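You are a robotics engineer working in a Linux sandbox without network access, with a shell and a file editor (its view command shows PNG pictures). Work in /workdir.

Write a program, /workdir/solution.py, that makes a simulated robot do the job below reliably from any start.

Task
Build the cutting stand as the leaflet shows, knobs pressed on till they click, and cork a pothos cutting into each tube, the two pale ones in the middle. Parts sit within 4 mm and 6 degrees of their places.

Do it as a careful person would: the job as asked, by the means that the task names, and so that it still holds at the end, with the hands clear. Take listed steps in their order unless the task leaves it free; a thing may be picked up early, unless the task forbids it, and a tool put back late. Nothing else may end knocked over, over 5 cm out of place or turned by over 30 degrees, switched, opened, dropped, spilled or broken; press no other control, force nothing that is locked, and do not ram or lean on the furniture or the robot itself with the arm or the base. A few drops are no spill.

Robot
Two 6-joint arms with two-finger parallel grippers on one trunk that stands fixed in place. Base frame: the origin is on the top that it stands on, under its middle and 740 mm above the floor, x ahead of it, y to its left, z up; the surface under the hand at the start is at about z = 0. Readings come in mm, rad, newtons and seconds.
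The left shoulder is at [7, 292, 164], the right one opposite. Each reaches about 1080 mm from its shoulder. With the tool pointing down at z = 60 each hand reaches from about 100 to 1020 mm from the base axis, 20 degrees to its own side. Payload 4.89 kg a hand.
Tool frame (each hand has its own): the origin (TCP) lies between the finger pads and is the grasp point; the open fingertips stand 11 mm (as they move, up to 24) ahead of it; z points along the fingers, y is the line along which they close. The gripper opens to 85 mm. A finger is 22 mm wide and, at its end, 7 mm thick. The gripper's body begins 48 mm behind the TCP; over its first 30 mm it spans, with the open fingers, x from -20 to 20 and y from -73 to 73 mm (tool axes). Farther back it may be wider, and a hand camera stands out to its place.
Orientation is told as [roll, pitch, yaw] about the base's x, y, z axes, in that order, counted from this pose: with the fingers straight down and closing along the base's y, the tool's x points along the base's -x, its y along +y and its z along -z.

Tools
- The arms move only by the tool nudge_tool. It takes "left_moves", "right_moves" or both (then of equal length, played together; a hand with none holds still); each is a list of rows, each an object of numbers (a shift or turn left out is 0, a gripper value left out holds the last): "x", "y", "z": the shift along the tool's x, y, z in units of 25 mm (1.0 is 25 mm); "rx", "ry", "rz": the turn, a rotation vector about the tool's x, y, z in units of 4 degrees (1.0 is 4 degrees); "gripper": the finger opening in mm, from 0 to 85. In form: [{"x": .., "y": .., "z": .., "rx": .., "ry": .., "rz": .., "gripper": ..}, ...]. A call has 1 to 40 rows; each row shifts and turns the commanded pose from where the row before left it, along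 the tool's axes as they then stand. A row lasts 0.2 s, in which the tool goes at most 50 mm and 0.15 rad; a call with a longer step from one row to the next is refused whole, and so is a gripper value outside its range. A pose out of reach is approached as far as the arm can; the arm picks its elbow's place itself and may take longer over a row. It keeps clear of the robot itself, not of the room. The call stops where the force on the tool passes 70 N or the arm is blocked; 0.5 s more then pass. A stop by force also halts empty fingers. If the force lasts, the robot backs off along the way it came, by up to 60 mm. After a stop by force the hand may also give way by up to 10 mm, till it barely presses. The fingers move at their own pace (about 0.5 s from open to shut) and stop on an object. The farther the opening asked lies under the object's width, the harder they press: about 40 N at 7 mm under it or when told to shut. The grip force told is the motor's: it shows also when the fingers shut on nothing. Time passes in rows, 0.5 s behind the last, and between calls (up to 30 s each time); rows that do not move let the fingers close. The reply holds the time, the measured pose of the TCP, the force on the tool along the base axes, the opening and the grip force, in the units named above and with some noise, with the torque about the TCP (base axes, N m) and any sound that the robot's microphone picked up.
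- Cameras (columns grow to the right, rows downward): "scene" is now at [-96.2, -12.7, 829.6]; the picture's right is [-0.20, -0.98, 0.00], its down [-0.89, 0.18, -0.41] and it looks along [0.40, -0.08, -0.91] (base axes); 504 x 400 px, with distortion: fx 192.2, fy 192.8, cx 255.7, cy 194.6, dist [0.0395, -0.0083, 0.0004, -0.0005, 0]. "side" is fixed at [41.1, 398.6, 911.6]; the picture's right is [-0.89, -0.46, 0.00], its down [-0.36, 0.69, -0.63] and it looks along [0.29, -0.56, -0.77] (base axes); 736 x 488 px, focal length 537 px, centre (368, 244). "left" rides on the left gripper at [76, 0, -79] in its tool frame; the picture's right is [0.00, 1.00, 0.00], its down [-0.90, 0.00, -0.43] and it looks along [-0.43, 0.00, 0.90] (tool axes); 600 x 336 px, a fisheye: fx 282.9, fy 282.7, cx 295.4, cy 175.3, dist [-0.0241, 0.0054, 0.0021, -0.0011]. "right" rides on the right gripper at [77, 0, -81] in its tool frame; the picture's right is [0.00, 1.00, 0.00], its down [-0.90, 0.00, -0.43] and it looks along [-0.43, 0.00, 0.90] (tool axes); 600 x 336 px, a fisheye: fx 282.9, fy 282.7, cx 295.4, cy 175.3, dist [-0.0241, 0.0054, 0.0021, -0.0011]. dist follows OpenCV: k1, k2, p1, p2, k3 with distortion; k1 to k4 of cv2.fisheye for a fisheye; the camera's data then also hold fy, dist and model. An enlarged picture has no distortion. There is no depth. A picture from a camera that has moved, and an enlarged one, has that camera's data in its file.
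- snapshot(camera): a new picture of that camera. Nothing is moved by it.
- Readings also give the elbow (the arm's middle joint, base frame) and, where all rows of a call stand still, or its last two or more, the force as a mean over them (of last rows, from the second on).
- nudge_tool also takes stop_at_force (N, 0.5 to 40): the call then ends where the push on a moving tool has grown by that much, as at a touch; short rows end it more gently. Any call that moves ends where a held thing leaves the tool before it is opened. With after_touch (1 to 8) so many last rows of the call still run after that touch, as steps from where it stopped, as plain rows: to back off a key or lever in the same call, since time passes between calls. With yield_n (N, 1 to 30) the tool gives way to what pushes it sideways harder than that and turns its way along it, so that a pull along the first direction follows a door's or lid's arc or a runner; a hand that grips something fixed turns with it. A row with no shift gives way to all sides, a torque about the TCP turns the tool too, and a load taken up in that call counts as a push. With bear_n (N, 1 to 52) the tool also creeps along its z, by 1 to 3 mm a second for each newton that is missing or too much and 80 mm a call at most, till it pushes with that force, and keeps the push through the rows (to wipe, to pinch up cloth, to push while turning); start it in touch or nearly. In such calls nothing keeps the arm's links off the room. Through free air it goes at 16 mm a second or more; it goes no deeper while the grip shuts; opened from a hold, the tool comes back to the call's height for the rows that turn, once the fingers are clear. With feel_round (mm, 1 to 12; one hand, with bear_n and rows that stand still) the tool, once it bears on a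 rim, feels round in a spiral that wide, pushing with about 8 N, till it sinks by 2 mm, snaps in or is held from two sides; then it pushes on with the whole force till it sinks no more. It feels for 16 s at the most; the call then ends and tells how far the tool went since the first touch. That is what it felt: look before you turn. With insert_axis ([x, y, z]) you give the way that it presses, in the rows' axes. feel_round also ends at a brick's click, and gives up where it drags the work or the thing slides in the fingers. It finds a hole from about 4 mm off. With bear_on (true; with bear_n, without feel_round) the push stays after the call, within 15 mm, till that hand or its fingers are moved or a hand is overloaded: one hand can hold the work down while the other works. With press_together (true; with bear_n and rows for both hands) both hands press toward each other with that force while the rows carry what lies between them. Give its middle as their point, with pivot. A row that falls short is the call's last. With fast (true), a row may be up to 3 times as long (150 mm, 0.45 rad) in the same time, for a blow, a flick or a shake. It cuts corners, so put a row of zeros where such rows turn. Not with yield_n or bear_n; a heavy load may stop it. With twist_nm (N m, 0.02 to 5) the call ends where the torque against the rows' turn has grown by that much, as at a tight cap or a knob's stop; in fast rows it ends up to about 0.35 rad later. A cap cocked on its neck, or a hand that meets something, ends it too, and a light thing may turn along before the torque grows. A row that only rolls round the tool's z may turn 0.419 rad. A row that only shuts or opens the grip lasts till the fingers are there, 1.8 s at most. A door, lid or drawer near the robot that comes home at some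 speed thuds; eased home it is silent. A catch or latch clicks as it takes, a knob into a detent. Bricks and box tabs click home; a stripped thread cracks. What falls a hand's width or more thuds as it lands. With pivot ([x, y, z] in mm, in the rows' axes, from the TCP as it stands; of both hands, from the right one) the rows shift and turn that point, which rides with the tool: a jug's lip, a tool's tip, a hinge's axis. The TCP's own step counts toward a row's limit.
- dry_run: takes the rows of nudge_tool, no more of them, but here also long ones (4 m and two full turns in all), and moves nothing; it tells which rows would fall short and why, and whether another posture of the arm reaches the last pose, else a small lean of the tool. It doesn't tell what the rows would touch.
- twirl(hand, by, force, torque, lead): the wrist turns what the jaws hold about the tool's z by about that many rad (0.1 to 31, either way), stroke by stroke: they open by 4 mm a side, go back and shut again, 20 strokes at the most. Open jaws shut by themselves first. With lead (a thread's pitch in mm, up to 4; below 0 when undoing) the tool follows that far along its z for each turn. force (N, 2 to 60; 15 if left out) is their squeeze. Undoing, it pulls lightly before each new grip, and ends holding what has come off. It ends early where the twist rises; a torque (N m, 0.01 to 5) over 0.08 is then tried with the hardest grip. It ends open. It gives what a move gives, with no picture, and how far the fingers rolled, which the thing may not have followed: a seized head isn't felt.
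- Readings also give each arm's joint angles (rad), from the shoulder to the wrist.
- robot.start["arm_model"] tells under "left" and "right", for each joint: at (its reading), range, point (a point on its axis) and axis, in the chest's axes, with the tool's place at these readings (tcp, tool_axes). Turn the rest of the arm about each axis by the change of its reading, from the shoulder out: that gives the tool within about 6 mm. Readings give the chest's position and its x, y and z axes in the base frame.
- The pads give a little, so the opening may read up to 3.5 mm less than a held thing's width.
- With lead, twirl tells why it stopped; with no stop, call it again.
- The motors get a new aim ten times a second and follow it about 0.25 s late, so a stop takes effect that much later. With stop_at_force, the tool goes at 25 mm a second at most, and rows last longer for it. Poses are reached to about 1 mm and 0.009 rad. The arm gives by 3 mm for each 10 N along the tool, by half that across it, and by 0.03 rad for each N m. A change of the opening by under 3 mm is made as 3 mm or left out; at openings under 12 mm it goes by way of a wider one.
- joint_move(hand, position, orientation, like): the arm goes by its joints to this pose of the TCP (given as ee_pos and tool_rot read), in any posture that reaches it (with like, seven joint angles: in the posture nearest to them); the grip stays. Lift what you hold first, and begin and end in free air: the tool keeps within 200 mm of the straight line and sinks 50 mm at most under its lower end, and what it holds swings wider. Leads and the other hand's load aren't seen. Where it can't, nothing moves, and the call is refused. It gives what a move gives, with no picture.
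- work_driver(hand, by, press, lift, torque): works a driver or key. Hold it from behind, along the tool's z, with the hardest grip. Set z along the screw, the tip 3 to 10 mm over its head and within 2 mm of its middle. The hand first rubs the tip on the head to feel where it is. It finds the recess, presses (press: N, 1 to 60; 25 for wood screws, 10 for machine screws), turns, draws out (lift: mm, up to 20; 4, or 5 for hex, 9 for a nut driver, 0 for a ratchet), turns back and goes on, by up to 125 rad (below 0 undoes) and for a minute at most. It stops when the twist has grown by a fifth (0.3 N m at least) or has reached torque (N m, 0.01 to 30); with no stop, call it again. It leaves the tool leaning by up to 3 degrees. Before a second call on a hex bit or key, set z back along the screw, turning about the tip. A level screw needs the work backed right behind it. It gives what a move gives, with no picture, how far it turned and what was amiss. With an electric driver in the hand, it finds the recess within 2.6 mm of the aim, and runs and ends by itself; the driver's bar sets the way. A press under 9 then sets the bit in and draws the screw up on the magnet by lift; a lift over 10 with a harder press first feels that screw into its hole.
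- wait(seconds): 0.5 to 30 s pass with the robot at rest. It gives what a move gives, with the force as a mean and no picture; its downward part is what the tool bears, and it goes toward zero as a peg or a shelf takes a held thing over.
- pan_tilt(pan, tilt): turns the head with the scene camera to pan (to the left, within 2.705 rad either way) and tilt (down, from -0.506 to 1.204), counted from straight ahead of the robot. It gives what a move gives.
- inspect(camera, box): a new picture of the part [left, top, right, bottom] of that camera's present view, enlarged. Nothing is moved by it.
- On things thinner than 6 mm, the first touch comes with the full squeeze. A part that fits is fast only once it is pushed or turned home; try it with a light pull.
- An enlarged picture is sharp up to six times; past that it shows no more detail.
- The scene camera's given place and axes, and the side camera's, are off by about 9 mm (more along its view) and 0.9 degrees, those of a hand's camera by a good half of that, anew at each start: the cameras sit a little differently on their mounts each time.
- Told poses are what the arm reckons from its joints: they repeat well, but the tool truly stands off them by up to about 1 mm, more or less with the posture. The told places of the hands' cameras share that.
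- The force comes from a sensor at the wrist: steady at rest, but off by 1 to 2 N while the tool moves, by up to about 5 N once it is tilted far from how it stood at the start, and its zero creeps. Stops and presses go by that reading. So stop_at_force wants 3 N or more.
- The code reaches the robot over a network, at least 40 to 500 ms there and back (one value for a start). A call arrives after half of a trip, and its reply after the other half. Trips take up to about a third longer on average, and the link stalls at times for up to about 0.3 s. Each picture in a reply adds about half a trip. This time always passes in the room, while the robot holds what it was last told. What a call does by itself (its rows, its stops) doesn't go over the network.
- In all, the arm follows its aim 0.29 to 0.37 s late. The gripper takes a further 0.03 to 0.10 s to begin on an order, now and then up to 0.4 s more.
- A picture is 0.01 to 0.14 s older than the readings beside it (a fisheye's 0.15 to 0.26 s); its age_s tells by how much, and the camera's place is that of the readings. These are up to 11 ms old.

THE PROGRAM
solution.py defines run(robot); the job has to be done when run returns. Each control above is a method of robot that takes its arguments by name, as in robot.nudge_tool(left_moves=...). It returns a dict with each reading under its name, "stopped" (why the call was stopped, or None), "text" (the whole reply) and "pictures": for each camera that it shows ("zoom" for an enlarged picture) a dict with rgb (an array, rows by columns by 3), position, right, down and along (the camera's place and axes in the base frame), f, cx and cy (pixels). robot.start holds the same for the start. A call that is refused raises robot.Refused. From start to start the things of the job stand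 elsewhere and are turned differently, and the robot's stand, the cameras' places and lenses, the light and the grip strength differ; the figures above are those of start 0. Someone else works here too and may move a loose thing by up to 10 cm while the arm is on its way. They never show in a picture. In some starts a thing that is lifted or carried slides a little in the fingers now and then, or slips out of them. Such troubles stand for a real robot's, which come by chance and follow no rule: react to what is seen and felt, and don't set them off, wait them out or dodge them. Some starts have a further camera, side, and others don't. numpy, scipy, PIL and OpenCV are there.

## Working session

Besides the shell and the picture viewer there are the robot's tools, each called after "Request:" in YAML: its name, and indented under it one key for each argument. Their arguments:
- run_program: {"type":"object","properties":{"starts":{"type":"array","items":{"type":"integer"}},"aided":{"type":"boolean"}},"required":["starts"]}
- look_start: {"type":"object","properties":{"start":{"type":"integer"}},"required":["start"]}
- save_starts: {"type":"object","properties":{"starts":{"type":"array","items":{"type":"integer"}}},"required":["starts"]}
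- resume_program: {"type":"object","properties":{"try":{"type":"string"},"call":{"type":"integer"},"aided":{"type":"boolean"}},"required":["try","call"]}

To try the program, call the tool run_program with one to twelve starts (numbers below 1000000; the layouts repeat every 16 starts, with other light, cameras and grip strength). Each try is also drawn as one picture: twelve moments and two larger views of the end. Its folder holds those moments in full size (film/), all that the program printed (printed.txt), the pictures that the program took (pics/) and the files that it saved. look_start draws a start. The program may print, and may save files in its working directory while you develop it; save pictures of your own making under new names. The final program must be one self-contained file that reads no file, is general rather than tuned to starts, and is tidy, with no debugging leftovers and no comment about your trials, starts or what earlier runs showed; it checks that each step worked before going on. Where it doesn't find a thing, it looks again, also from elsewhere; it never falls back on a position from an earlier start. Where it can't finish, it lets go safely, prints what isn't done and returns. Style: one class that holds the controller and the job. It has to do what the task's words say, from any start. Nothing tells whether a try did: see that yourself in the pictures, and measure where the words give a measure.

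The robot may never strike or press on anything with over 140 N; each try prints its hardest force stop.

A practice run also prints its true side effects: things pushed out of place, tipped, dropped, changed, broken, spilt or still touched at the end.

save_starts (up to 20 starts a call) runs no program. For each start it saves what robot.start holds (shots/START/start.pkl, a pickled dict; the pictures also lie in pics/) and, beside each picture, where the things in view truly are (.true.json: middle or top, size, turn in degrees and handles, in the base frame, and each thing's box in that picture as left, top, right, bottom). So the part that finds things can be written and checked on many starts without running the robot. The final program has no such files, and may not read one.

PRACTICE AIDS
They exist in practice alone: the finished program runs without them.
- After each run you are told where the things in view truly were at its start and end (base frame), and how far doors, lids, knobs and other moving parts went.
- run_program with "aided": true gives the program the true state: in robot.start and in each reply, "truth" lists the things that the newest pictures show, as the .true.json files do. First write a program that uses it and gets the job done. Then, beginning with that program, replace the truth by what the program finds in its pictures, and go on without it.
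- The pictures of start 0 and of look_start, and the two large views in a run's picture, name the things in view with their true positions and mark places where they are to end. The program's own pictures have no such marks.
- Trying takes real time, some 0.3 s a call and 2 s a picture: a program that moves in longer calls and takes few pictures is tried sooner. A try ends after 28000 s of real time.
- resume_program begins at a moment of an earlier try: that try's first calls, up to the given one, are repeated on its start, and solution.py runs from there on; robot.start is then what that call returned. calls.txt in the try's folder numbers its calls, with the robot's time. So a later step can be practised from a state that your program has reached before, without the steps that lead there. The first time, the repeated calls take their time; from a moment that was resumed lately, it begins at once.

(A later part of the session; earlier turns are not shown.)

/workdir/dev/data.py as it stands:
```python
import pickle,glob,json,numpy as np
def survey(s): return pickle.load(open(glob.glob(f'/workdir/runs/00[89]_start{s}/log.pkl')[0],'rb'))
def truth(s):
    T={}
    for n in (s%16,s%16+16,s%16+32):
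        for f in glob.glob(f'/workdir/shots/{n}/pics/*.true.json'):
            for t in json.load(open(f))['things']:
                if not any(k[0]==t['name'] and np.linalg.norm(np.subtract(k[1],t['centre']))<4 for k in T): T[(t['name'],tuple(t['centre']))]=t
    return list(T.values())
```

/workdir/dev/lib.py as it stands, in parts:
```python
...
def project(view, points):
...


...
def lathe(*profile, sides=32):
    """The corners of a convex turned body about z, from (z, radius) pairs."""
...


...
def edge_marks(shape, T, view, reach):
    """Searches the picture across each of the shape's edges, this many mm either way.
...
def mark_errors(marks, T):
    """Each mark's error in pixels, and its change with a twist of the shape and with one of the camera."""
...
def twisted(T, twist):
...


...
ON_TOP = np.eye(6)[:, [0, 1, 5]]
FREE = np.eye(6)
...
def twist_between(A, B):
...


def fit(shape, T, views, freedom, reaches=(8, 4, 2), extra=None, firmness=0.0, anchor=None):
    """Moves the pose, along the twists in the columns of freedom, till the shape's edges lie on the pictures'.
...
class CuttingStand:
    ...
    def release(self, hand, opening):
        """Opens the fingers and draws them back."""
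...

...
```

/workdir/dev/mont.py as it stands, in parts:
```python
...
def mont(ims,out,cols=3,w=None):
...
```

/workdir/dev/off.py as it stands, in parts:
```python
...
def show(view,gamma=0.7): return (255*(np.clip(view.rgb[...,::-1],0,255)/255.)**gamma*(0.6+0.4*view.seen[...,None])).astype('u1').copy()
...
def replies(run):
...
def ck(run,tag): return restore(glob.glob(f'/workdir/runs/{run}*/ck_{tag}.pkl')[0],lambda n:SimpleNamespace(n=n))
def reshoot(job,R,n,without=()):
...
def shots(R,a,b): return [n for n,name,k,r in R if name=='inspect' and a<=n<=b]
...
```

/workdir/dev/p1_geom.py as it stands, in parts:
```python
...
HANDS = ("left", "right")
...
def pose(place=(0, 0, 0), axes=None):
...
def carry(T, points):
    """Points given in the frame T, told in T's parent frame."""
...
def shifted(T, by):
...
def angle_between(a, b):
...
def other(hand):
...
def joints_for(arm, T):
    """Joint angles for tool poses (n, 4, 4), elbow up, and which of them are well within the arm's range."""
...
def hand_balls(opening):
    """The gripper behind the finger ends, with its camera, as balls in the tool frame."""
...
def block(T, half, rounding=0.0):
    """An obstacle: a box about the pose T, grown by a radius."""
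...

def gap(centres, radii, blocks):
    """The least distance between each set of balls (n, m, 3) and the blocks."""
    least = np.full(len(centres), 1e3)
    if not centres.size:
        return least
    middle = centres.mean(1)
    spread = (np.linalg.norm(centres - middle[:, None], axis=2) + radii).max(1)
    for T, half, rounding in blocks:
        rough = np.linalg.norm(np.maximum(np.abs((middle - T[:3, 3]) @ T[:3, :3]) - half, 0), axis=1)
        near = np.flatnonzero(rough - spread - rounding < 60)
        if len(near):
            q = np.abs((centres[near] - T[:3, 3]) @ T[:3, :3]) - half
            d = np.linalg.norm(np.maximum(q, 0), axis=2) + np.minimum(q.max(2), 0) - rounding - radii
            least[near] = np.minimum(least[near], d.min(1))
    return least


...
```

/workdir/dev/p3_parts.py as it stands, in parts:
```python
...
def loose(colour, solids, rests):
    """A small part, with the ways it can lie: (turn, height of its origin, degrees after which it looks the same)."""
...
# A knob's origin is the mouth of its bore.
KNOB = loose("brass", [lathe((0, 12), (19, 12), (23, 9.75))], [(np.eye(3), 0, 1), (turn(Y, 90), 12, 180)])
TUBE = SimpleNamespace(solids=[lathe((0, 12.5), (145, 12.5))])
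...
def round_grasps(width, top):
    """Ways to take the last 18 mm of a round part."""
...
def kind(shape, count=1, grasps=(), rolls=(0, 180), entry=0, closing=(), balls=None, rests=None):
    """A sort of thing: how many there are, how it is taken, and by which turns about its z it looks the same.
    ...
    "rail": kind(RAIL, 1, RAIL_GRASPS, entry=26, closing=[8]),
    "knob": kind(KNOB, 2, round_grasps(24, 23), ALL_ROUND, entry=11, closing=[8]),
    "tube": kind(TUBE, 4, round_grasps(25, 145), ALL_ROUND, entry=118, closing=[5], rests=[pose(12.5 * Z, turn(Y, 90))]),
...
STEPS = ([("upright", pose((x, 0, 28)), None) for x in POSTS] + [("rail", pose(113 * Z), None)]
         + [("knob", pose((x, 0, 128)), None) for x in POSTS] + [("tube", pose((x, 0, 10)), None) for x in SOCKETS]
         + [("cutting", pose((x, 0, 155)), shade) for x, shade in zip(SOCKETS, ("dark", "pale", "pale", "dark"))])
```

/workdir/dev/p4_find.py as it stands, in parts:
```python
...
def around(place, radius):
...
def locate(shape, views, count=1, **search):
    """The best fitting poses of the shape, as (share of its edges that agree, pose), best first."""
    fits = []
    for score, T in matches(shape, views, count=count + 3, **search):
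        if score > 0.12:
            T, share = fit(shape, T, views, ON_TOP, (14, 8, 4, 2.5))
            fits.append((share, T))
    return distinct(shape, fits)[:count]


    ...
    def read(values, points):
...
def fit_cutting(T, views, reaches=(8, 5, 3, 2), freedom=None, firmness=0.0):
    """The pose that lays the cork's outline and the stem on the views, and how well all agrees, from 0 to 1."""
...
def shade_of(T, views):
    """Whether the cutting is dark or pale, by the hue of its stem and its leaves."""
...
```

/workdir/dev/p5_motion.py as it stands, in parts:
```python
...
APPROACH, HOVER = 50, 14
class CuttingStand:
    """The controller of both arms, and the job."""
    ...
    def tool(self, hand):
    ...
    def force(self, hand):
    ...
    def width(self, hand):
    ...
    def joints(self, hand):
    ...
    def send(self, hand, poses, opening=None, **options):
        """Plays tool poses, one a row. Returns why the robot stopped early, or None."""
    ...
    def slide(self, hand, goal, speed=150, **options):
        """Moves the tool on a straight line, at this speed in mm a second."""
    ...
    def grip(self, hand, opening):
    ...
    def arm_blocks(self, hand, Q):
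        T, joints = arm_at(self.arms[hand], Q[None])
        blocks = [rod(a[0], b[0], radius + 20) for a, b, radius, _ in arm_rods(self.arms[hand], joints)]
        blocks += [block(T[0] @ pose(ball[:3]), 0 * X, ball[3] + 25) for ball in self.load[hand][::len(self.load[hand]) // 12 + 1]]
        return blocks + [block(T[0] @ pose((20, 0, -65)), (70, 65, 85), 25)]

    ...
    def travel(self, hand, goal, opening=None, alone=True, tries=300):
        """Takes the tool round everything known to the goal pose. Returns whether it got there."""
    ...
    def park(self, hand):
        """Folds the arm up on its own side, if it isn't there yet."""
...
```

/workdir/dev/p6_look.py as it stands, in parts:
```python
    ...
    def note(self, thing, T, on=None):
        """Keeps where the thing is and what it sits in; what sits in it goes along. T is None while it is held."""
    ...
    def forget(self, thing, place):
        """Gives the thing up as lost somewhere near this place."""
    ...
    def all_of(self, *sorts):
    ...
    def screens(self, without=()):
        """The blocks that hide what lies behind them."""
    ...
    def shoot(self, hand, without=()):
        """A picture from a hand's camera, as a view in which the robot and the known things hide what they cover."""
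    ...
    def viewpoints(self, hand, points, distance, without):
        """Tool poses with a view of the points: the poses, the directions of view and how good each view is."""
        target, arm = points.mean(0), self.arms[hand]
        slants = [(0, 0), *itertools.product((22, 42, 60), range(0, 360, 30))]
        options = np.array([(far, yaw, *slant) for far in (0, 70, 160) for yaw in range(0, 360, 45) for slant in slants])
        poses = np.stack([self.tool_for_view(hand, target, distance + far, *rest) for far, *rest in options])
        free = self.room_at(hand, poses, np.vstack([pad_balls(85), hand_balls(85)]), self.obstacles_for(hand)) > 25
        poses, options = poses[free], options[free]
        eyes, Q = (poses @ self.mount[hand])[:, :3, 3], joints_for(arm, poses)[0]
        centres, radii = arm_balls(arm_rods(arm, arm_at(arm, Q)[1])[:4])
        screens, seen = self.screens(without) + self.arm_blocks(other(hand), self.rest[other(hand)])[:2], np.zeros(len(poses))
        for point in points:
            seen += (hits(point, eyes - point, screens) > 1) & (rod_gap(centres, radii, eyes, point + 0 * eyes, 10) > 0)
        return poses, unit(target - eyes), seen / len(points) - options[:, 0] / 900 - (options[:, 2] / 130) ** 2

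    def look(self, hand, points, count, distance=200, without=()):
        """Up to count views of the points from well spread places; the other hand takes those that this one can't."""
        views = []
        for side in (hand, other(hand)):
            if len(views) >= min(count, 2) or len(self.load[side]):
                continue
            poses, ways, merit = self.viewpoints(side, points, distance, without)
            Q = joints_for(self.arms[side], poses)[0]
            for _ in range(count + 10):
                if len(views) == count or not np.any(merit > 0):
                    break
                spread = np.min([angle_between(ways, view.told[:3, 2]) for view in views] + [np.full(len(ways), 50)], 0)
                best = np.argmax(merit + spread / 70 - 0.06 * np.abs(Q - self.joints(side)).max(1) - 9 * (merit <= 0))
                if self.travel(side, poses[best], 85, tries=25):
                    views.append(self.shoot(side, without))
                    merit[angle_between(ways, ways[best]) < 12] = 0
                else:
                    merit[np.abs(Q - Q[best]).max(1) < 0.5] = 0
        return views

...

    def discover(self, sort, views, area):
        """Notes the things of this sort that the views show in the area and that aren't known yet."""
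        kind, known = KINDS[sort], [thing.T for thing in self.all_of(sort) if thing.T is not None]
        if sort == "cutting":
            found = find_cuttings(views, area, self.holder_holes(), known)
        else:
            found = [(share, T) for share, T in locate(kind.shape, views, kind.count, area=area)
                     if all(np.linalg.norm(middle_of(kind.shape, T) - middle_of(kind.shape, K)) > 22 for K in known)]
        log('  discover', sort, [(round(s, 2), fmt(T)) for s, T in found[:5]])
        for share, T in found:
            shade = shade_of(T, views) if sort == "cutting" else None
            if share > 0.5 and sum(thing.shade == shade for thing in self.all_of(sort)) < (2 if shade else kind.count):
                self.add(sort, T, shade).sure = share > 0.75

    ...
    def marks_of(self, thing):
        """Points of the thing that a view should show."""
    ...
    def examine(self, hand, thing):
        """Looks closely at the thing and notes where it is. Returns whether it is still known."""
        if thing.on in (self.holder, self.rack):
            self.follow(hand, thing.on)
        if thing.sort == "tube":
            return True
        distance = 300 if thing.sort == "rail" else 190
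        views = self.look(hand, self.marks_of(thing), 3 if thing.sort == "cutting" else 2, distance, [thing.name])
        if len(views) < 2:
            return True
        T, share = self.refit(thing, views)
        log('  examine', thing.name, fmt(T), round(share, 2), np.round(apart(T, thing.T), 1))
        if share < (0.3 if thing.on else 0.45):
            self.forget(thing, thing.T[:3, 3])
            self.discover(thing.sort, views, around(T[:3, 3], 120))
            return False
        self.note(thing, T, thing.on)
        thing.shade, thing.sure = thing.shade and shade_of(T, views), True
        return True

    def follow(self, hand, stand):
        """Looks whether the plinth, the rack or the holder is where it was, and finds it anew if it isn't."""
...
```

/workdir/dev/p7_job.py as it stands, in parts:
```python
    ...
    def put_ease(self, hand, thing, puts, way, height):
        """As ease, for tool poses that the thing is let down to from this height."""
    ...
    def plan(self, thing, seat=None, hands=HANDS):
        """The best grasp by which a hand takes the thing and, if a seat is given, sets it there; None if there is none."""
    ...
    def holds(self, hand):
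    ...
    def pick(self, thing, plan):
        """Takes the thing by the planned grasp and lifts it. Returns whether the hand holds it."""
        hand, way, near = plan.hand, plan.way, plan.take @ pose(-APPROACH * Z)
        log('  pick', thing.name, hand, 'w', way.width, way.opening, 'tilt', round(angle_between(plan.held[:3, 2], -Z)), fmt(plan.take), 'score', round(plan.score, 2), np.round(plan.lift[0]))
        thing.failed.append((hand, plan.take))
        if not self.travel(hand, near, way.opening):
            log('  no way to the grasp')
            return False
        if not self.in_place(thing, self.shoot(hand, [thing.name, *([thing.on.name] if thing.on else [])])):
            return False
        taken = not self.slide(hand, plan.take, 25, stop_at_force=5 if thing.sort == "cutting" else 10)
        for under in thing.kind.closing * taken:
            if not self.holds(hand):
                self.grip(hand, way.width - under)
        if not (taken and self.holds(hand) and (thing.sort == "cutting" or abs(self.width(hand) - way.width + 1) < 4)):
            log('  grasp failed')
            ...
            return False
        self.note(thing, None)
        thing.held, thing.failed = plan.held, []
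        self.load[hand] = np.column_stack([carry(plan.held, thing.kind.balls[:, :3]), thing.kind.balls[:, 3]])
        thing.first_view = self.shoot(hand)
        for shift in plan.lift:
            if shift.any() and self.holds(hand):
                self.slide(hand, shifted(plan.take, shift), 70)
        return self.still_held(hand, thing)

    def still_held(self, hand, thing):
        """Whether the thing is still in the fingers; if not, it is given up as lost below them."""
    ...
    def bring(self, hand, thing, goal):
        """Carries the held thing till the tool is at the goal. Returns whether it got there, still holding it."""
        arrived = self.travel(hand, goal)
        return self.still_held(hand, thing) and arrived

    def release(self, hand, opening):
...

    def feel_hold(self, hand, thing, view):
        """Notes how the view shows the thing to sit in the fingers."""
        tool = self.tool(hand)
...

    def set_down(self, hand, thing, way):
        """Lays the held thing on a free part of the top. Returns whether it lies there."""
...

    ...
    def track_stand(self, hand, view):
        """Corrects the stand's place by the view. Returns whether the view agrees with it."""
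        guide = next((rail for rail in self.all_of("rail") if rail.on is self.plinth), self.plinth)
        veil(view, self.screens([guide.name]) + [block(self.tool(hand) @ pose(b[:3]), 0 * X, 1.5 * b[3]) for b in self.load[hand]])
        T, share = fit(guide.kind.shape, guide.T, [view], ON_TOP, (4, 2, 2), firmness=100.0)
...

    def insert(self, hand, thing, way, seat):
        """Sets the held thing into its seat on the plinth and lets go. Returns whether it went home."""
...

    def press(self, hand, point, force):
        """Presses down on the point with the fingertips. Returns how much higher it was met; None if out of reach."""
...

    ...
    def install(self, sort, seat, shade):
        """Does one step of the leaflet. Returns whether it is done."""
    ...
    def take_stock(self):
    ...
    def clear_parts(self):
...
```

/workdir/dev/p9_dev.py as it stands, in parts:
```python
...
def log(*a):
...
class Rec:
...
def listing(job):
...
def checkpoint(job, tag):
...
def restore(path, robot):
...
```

View /workdir/v/m.png

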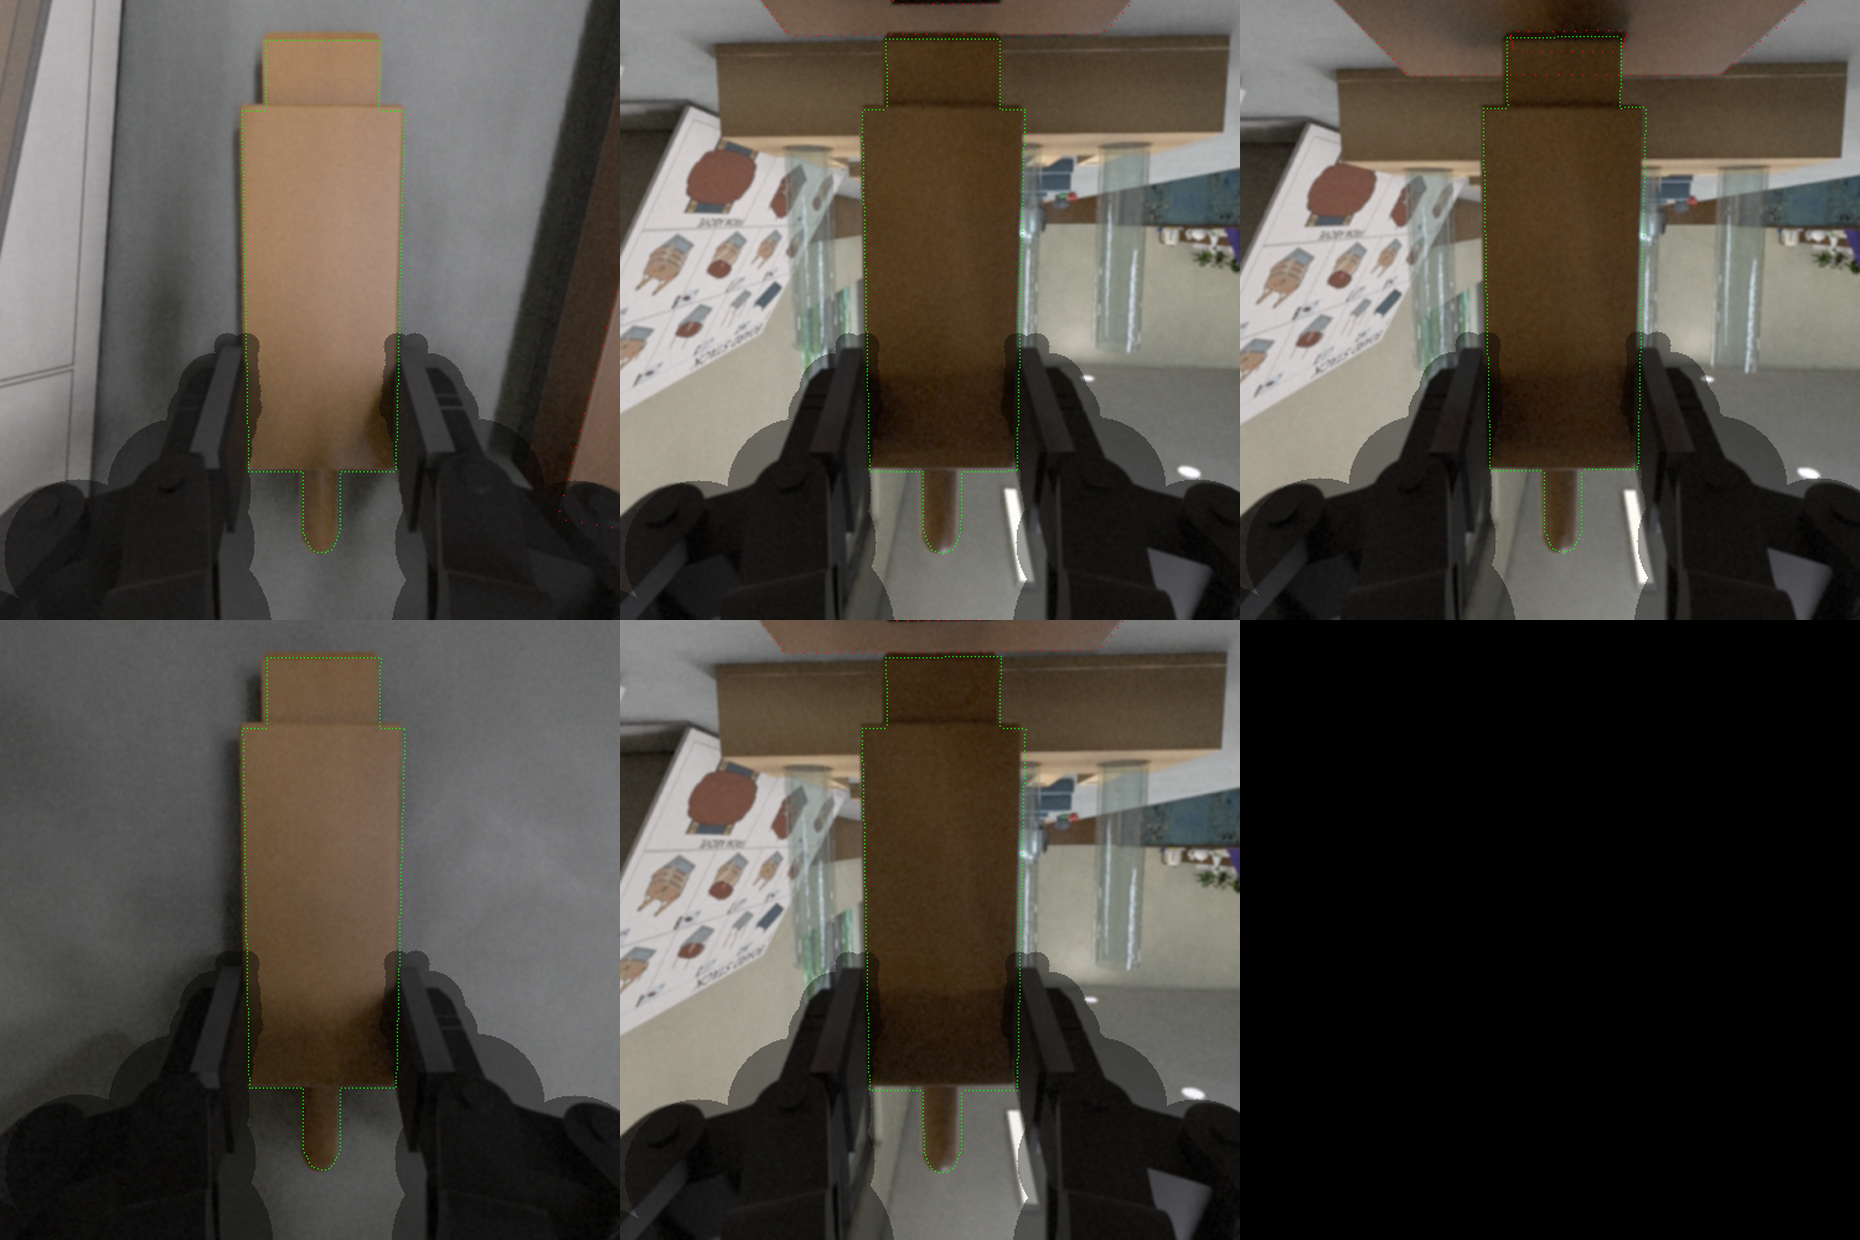

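```bash
cd /workdir/dev; cat > script.py <<'EOF'
job=restore('/workdir/runs/021_start4/ck_s0.pkl',lambda n:Rec(robot,102))
job.state=robot.start if 'left_ee_pos' in robot.start else [e for e in (lambda f:[pickle.load(f) for _ in range(101)])(open('/workdir/runs/021_start4/replies.pkl','rb'))][-1][3]
job.aim={h:job.tool(h) for h in HANDS}; h='left'
t0=job.state['time_s']
job.send(h,[job.aim[h]]*2,bear_n=12,feel_round=4,insert_axis=(job.aim[h][:3,:3].T@-Z).tolist())
print(job.state['time_s']-t0, job.state['text'][-420:])
job.shoot(h)
job.send(h,[job.aim[h]]*2); print(job.tool(h)[:3,3],job.force(h))
job.release(h,58)
EOF
cd ..; python3 - <<'EOF'
exec(open('/workdir/dev/off.py').read())
from scipy.optimize import least_squares
R=replies('021'); job=ck('021','s2'); n0=job.robot.n; kn=job.all_of('knob')[0]
V=[reshoot(job,R,n,[kn.name]) for n in shots(R,n0+1,n0+40)]
V=[v for v in V if project(v,kn.T[:3,3])[1]<300]
print(len(V),[round(angle_between(v.told[:3,2],-Z)) for v in V])
ims=[show(v)[240:360,240:360] for v in V[:6]]
def err(p):
    S=loose('brass',[lathe((0,p[2]),(p[3],p[4]),(p[5],p[6]))],[]); T=pose((p[0],p[1],0))
    return np.concatenate([(lambda m:mark_errors(m,T)[0]*(m.weight>0.3))(edge_marks(S,T,v,3)) for v in V])
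from scipy.optimize import minimize
p0=np.array([88.5,195.1,11.3,19,11.3,23,9.3])
r=minimize(lambda p:np.mean(np.minimum(np.abs(err(p)),3)),p0,method='Nelder-Mead',options=dict(maxfev=400,initial_simplex=np.vstack([p0,p0+np.diag([.3,.3,.6,2,.6,1,1])])))
print(np.round(r.x,2),r.fun)
mont(ims,'/workdir/v/m.png',6,300)
EOF
grep -h -A12 'knob' runs/013_start5/log.txt | grep -E ' w 2[0-9]' | head -5 | cut -c1-150
```

```text
16 [0, 42, 0, 42, 0, 42, 0, 42, 0, 42, 0, 42, 0, 42, 0, 42]
[ 88.58 194.87  10.11  18.56  11.1   24.74   9.99] 0.9273375277706596
   #118 l 1 {} [188.6, 255.0, 31.7] F [-0.4, 0.5, 0.1] w 24.2 37.3 
   #125 l 9 {'stop_at_force': 8} [346.7, -119.7, 161.3] F [1.0, 1.1, 1.0] w 24.2 37.2 stopped in row 9 (left hand): FORCE
   #126 l 16 {'stop_at_force': 15} [347.0, -120.3, 160.2] F [0.8, 0.6, 1.2] w 24.2 37.1 heard: snap / stopped in row 11 (left hand): FORCE
   #127 l 15 {'stop_at_force': 25} [346.7, -119.5, 156.5] F [0.2, 2.0, 22.7] w 24.2 37.3 
   #128 l 11 {'stop_at_force': 40} [347.0, -119.2, 154.5] F [-1.4, 3.7, 43.0] w 23.8 37.1 
```

Request:
resume_program:
  try: "021_start4"
  call: 102

```text
start 4: the program ran to its end; ended at 242 s after 5 calls; force stops 0; side effects: none; picture: runs/022_start4/film.png
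truly, at the start (base frame, mm): stand plinth middle [346.0, 52.0, 14.0], turned -94.0 degrees; wooden upright middle [457.0, 191.0, 9.0], turned 96.0 degrees; wooden upright middle [471.0, -41.0, 9.0], turned -92.0 degrees; tube rail middle [229.0, 9.0, 8.0], turned -89.0 degrees; glass tube middle [266.0, 348.0, 79.0], turned 88.0 degrees; glass tube middle [322.0, 347.0, 79.0], turned 88.0 degrees; glass tube middle [378.0, 345.0, 79.0], turned 88.0 degrees; glass tube middle [434.0, 343.0, 79.0], turned 88.0 degrees; dark pothos cutting middle [153.0, -123.0, 14.0], turned -133.0 degrees; pale pothos cutting middle [114.0, 23.0, 33.0], turned 48.0 degrees; pale pothos cutting middle [626.0, -215.0, 12.0], turned -6.0 degrees; dark pothos cutting middle [357.0, -277.0, 21.0], turned -151.0 degrees; brass knob middle [91.0, 25.0, 12.0], turned 49.0 degrees; brass knob middle [88.0, 195.0, 12.0], turned 147.0 degrees; cutting holder middle [353.0, -242.0, 51.0], turned -90.0 degrees; tube holder middle [350.0, 346.0, 21.0], turned -92.0 degrees
truly, at the end (base frame, mm): stand plinth middle [346.0, 52.0, 14.0], turned -94.0 degrees; wooden upright middle [356.0, 206.0, 76.0], turned 87.0 degrees; wooden upright middle [337.0, -103.0, 76.0], turned -94.0 degrees; tube rail middle [229.0, 9.0, 8.0], turned -89.0 degrees; glass tube middle [266.0, 348.0, 79.0], turned 88.0 degrees; glass tube middle [322.0, 347.0, 79.0], turned 88.0 degrees; glass tube middle [378.0, 345.0, 79.0], turned 88.0 degrees; glass tube middle [434.0, 343.0, 79.0], turned 88.0 degrees; dark pothos cutting middle [153.0, -123.0, 14.0], turned -133.0 degrees; pale pothos cutting middle [127.0, 27.0, 9.0], turned 63.0 degrees; pale pothos cutting middle [626.0, -215.0, 12.0], turned -6.0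 degrees; dark pothos cutting middle [357.0, -277.0, 21.0], turned -151.0 degrees; brass knob middle [92.0, 25.0, 12.0], turned 48.0 degrees; brass knob middle [88.0, 195.0, 12.0], turned 147.0 degrees; tube holder middle [350.0, 346.0, 21.0], turned -92.0 degrees; cutting stand leaflet middle [609.0, 108.0, 133.0], turned -91.0 degrees
6.900000000000006 009]
right_elbow: [-108.1, -393.8, 554.2]
left joints allow a turn about the tool's z of: [5.76, -0.175]
the left tool went since the first touch: [-1.3, 1.7, -16.7]
chest position: [-0.0, 0.1, 164.0]
chest axes: [[1.0, 0.0, 0.0], [0.0, 1.0, 0.0], [0.0, 0.0, 1.0]]
head pan, tilt: [0.059, 1.127]
stopped in row 2 (left hand): it sank and bears again, or is held from two sides; the commanded pose is now the measured one
[355.1 189.1 100.7] [ 0.9 -1.5  1.6]
```

View /workdir/v/m.png

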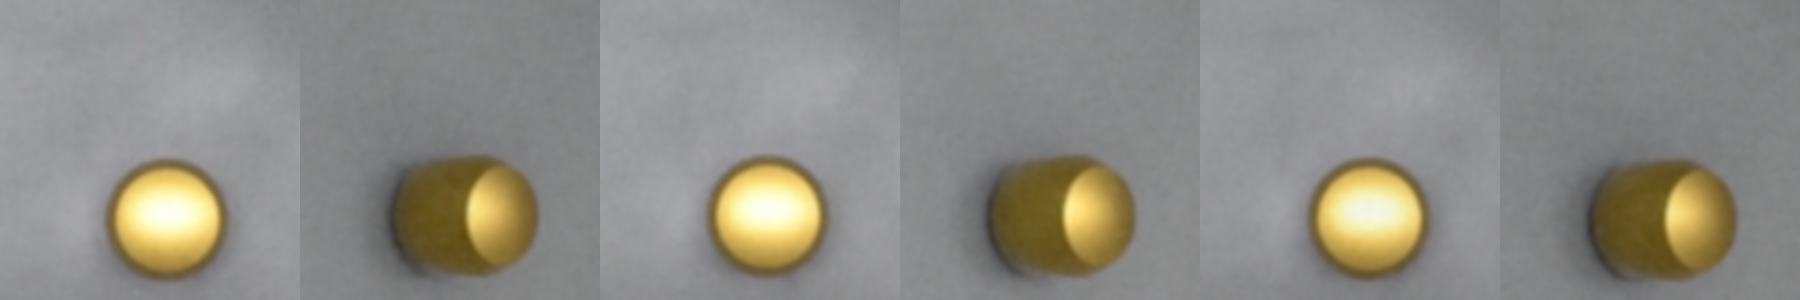

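```bash
cd /workdir/dev
python3 - <<'EOF'
def sub(f,*pairs):
    s=open(f).read()
    for a,b in pairs:
        assert a in s,(f,a)
        s=s.replace(a,b)
    open(f,'w').write(s)
open('ed.py','w').write('''def sub(f,*pairs):
    f='/workdir/dev/'+f; s=open(f).read()
    for a,b in pairs:
        assert a in s,(f,a)
        s=s.replace(a,b)
    open(f,'w').write(s)
def between(f,a,b,new):
    f='/workdir/dev/'+f; s=open(f).read(); i=s.index(a); j=s.index(b,i) if b else len(s)
    open(f,'w').write(s[:i]+new+s[j:])
''')
exec(open('ed.py').read())
sub('p3_parts.py',("lathe((0, 12), (19, 12), (23, 9.75))","lathe((0, 10.1), (16, 11.2), (24, 10))"),("round_grasps(24, 23)","round_grasps(24, 24)"))
sub('p4_find.py',("fit(shape, T, views, ON_TOP, (14, 8, 4, 2.5))","fit(shape, T, views, ON_TOP, (14, 8, 4, 2.5), firmness=1.0)"))
sub('p6_look.py',
('''    def look(self, hand, points, count, distance=200, without=()):
        """Up to count views of the points from well spread places; the other hand takes those that this one can't."""
        views = []
''','''    def look(self, hand, points, count, distance=200, without=(), views=()):
        """Adds views of the points, from well spread places, up to count; the other hand helps where this one can't."""
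        views = list(views)
'''),
('''        screens, seen = self.screens(without) + self.arm_blocks(other(hand), self.rest[other(hand)])[:2], np.zeros(len(poses))
''','''        screens, seen = self.screens(without) + self.arm_blocks(other(hand), self.rest[other(hand)])[:7], np.zeros(len(poses))
        if len(self.load[other(hand)]):
            screens += ball_blocks(self.tool(other(hand)), hand_balls(self.width(other(hand)))[::2], 2)
'''),
('''        thing.shade, thing.sure = thing.shade and shade_of(T, views), True
''','''        thing.shade, thing.sure = thing.shade and shade_of(T, views), True
        if thing.sort == "cutting" and len(self.all_of("knob")) < 2:
            self.discover("knob", views, around(T[:3, 3], 80), 0.3)
'''),
('def discover(self, sort, views, area):','def discover(self, sort, views, area, least=0.5):'),('if share > 0.5 and sum','if share > least and sum'))
sub('p1_geom.py',('''def gap(centres''','''def ball_blocks(T, balls, spare):
    return [block(T @ pose(ball[:3]), 0 * X, ball[3] + spare) for ball in balls]


def gap(centres'''))
sub('p5_motion.py',('''[block(T[0] @ pose(ball[:3]), 0 * X, ball[3] + 25) for ball in self.load[hand][::len(self.load[hand]) // 12 + 1]]''','''ball_blocks(T[0], self.load[hand][::len(self.load[hand]) // 12 + 1], 25)'''))
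sub('p7_job.py',
('''        self.note(thing, None)
        thing.held, thing.failed = plan.held, []
        self.load[hand] = np.column_stack([carry(plan.held, thing.kind.balls[:, :3]), thing.kind.balls[:, 3]])
        thing.first_view = self.shoot(hand)
        for shift in plan.lift:
            if shift.any() and self.holds(hand):
                self.slide(hand, shifted(plan.take, shift), 70)
        return self.still_held(hand, thing)
''','''        off = twist_between(plan.held, np.linalg.inv(self.tool(hand)) @ thing.T)
        self.note_hold(hand, thing, twisted(plan.held, off * (1, 0, 1, 0, 1, 0)))
        self.note(thing, None)
        thing.failed, thing.first_view = [], self.shoot(hand)
        log('  HOLD0', thing.name, self.robot.n, np.round(thing.held[:3].ravel(), 4).tolist())
        for shift in plan.lift:
            if shift.any() and self.slide(hand, shifted(plan.take, shift), 70) and self.still_held(hand, thing):
                self.slide(hand, shifted(plan.take, shift), 40)
            if not self.still_held(hand, thing):
                return False
        return True

    def note_hold(self, hand, thing, held):
        thing.held = held
        self.load[hand] = np.column_stack([carry(held, thing.kind.balls[:, :3]), thing.kind.balls[:, 3]])
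'''),
('''        if not self.holds(hand):
            self.forget(thing, self.tool(hand)[:3, 3] * (1, 1, 0))
''','''        if len(self.load[hand]) and not self.holds(hand):
            self.grip(hand, self.opening[hand])
        if len(self.load[hand]) and not self.holds(hand):
            self.forget(thing, self.tool(hand)[:3, 3] * (1, 1, 0))
'''),
('''        arrived = self.travel(hand, goal)
        return self.still_held(hand, thing) and arrived
''','''        arrived = self.travel(hand, goal)
        return self.still_held(hand, thing) and (arrived or self.travel(hand, goal) and self.still_held(hand, thing))
'''),
('''[block(self.tool(hand) @ pose(b[:3]), 0 * X, 1.5 * b[3]) for b in self.load[hand]]''','ball_blocks(self.tool(hand), self.load[hand], 4)'))
between('p7_job.py','    def feel_hold','    def set_down','''    def see_hold(self, hand, thing, own):
        """Lets the other hand look at the held thing from the side, and notes how it sits in the fingers."""
        rest, tool = self.rest[hand], self.tool(hand)
        self.rest[hand], thing.T = self.joints(hand), tool @ thing.held
        points = carry(thing.T, np.outer((-80, -60, -40, -20, -8), Z)) if thing.sort == "cutting" else self.marks_of(thing)
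        views = self.look(other(hand), points, 3, 330 if thing.sort == "rail" else 230, views=[own])
        self.rest[hand] = rest
        if thing.sort == "cutting":
            T, share = fit_cutting(thing.T, views[1:], (14, 8, 5, 3, 2), firmness=2.0)
        else:
            T, share = fit(thing.kind.shape, thing.T, views, FREE, (10, 6, 3, 2), firmness=2.0)
        log('  see hold', len(views), round(share, 2), np.round(twist_between(thing.held, np.linalg.inv(tool) @ T) * (1, 1, 1, 57, 57, 57), 1))
        thing.T = None
        if len(views) > 1 and share > 0.4:
            self.note_hold(hand, thing, np.linalg.inv(tool) @ T)

''')
between('p7_job.py','    def insert','    def press','''    def let_down(self, hand, thing, put):
        """Lowers the held thing till the tool is at put, feeling round on a rim that it meets. Returns whether it is home."""
        entry, soft = thing.kind.entry, thing.sort == "cutting"
        self.slide(hand, shifted(put, (entry + 4) * Z), 40, stop_at_force=8)
        for _ in range(3):
            down = self.aim[hand][2, 3] - put[2, 3] + (1.5 if soft else 7)
            met = self.slide(hand, shifted(self.aim[hand], -down * Z), 10 if down < 40 else 25, stop_at_force=4 if soft else 8)
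            short = self.tool(hand)[2, 3] - put[2, 3]
            log('  left to go', round(short, 1))
            if short < (7 if thing.sort == "knob" else 3.5):
                return bool(met) or soft
            if soft or not self.holds(hand):
                break
            self.send(hand, [self.aim[hand]] * 2, bear_n=10, feel_round=5, insert_axis=(-self.aim[hand][2, :3]).tolist())
            if self.tool(hand)[2, 3] - put[2, 3] > short - 2:
                break
        return False

    def insert(self, hand, thing, way, seat):
        """Sets the held thing into its seat on the plinth and lets go. Returns whether it went home."""
        height, places = thing.kind.entry + HOVER, seat @ thing.kind.rolls
        checked = {"stand": False, "hold": False}
        for _ in range(4):
            puts = self.plinth.T @ places @ np.linalg.inv(thing.held)
            room = self.put_ease(hand, thing, puts, way, height)
            best = np.argmax(room - 0.3 * np.abs(joints_for(self.arms[hand], puts)[0] - self.joints(hand)).sum(1) ** 0.5)
            if room[best] < -5 or not self.bring(hand, thing, shifted(puts[best], height * Z)):
                return False
            view = self.shoot(hand)
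            log('  HOLD', thing.name, self.robot.n, np.round(thing.held[:3].ravel(), 4).tolist())
            if not self.track_stand(hand, view) and not checked["stand"]:
                self.follow(other(hand), self.plinth)
                checked["stand"] = True
                continue
            if thing.sort == "cutting" and not checked["hold"]:
                self.see_hold(hand, thing, view)
                checked["hold"] = True
                continue
            put = self.plinth.T @ places[best] @ np.linalg.inv(thing.held)
            home = self.let_down(hand, thing, put)
            if not self.still_held(hand, thing):
                return False
            self.shoot(hand)
            if home:
                self.note(thing, self.plinth.T @ places[best], self.plinth)
                self.release(hand, way.opening)
                return True
            self.slide(hand, shifted(self.aim[hand], (put[2, 3] + height - self.aim[hand][2, 3]) * Z), 40)
            if not self.still_held(hand, thing):
                return False
            if thing.sort != "tube":
                self.see_hold(hand, thing, self.shoot(hand))
            self.follow(other(hand), self.plinth)
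        return False

''')
EOF
cat > script.py <<'EOF'
job=CuttingStand(Rec(robot,0))
job.take_stock(); listing(job); checkpoint(job,'stock')
job.clear_parts(); checkpoint(job,'clear')
for k,(sort,seat,shade) in enumerate(STEPS):
    log('STEP',k,sort,shade)
    ok=job.install(sort,seat,shade)
    log('DONE' if ok else 'FAILED',k,sort)
    if not ok:
        print('failed',k,sort)
        if sort!='cutting': break
    checkpoint(job,f's{k}')
for h in HANDS: job.park(h)
EOF
cp script.py script_full.py; ./build.sh
```

```text
(no output)
```

Request:
run_program:
  starts: [4,5]
  aided: true

```text
start 4: the program ran to its end; ended at 1872 s after 785 calls; force stops 0; side effects: none; picture: runs/023_start4/film.png
truly, at the start (base frame, mm): stand plinth middle [346.0, 52.0, 14.0], turned -94.0 degrees; wooden upright middle [457.0, 191.0, 9.0], turned 96.0 degrees; wooden upright middle [471.0, -41.0, 9.0], turned -92.0 degrees; tube rail middle [229.0, 9.0, 8.0], turned -89.0 degrees; glass tube middle [266.0, 348.0, 79.0], turned 88.0 degrees; glass tube middle [322.0, 347.0, 79.0], turned 88.0 degrees; glass tube middle [378.0, 345.0, 79.0], turned 88.0 degrees; glass tube middle [434.0, 343.0, 79.0], turned 88.0 degrees; dark pothos cutting middle [153.0, -123.0, 14.0], turned -133.0 degrees; pale pothos cutting middle [114.0, 23.0, 33.0], turned 48.0 degrees; pale pothos cutting middle [626.0, -215.0, 12.0], turned -6.0 degrees; dark pothos cutting middle [357.0, -277.0, 21.0], turned -151.0 degrees; brass knob middle [91.0, 25.0, 12.0], turned 49.0 degrees; brass knob middle [88.0, 195.0, 12.0], turned 147.0 degrees; cutting holder middle [353.0, -242.0, 51.0], turned -90.0 degrees; tube holder middle [350.0, 346.0, 21.0], turned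 -92.0 degrees
truly, at the end (base frame, mm): stand plinth middle [346.0, 52.0, 14.0], turned -94.0 degrees; wooden upright middle [336.0, -103.0, 76.0], turned -93.0 degrees; wooden upright middle [356.0, 206.0, 76.0], turned 86.0 degrees; tube rail middle [345.0, 51.0, 121.0], turned -94.0 degrees; glass tube middle [351.0, 151.0, 83.0], turned 43.0 degrees; glass tube middle [347.0, 85.0, 83.0], turned 41.0 degrees; glass tube middle [344.0, 19.0, 83.0], turned 26.0 degrees; glass tube middle [339.0, -48.0, 83.0], turned 26.0 degrees; dark pothos cutting middle [340.0, -48.0, 159.0], turned 21.0 degrees; pale pothos cutting middle [529.0, -245.0, 10.0], turned -29.0 degrees; pale pothos cutting middle [346.0, 14.0, 154.0], turned -67.0 degrees; dark pothos cutting middle [352.0, 150.0, 159.0], turned 136.0 degrees; brass knob middle [356.0, 206.0, 140.0], turned 74.0 degrees; brass knob middle [336.0, -103.0, 140.0], turned 119.0 degrees
failed 11 cutting

start 5: the program ran to its end; ended at 1685 s after 630 calls; force stops 0; side effects: none; picture: runs/023_start5/film.png
truly, at the start (base frame, mm): stand plinth middle [359.0, 38.0, 14.0], turned -92.0 degrees; wooden upright middle [457.0, 126.0, 9.0], turned 78.0 degrees; wooden upright middle [468.0, -29.0, 9.0], turned -83.0 degrees; tube rail middle [252.0, 51.0, 8.0], turned -86.0 degrees; glass tube middle [339.0, 330.0, 79.0], turned 95.0 degrees; glass tube middle [395.0, 333.0, 79.0], turned 92.0 degrees; glass tube middle [451.0, 335.0, 79.0], turned 92.0 degrees; glass tube middle [507.0, 338.0, 79.0], turned 92.0 degrees; dark pothos cutting middle [11.0, -146.0, 14.0], turned -74.0 degrees; pale pothos cutting middle [247.0, -229.0, 101.0], turned 168.0 degrees; pale pothos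 cutting middle [430.0, -387.0, 12.0], turned -166.0 degrees; dark pothos cutting middle [170.0, 20.0, 14.0], turned 29.0 degrees; brass knob middle [191.0, 260.0, 12.0], turned -50.0 degrees; brass knob middle [36.0, 123.0, 12.0], turned 33.0 degrees; board stack leaflet middle [628.0, 610.0, 133.0], turned -90.0 degrees; cutting holder middle [287.0, -237.0, 51.0], turned -101.0 degrees
truly, at the end (base frame, mm): stand plinth middle [359.0, 38.0, 14.0], turned -92.0 degrees; wooden upright middle [353.0, -117.0, 76.0], turned -92.0 degrees; wooden upright middle [365.0, 193.0, 76.0], turned 88.0 degrees; tube rail middle [359.0, 38.0, 121.0], turned -92.0 degrees; glass tube middle [355.0, -61.0, 83.0], turned 45.0 degrees; glass tube middle [357.0, 5.0, 83.0], turned 43.0 degrees; glass tube middle [359.0, 71.0, 83.0], turned 57.0 degrees; glass tube middle [362.0, 137.0, 83.0], turned 58.0 degrees; dark pothos cutting middle [355.0, -61.0, 159.0], turned -131.0 degrees; pale pothos cutting middle [188.0, 9.0, 10.0], turned -159.0 degrees; pale pothos cutting middle [361.0, 2.0, 154.0], turned -45.0 degrees; dark pothos cutting middle [147.0, 5.0, 14.0], turned 22.0 degrees; brass knob middle [365.0, 193.0, 140.0], turned -52.0 degrees; brass knob middle [353.0, -117.0, 140.0], turned 47.0 degrees
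failed 12 cutting
```

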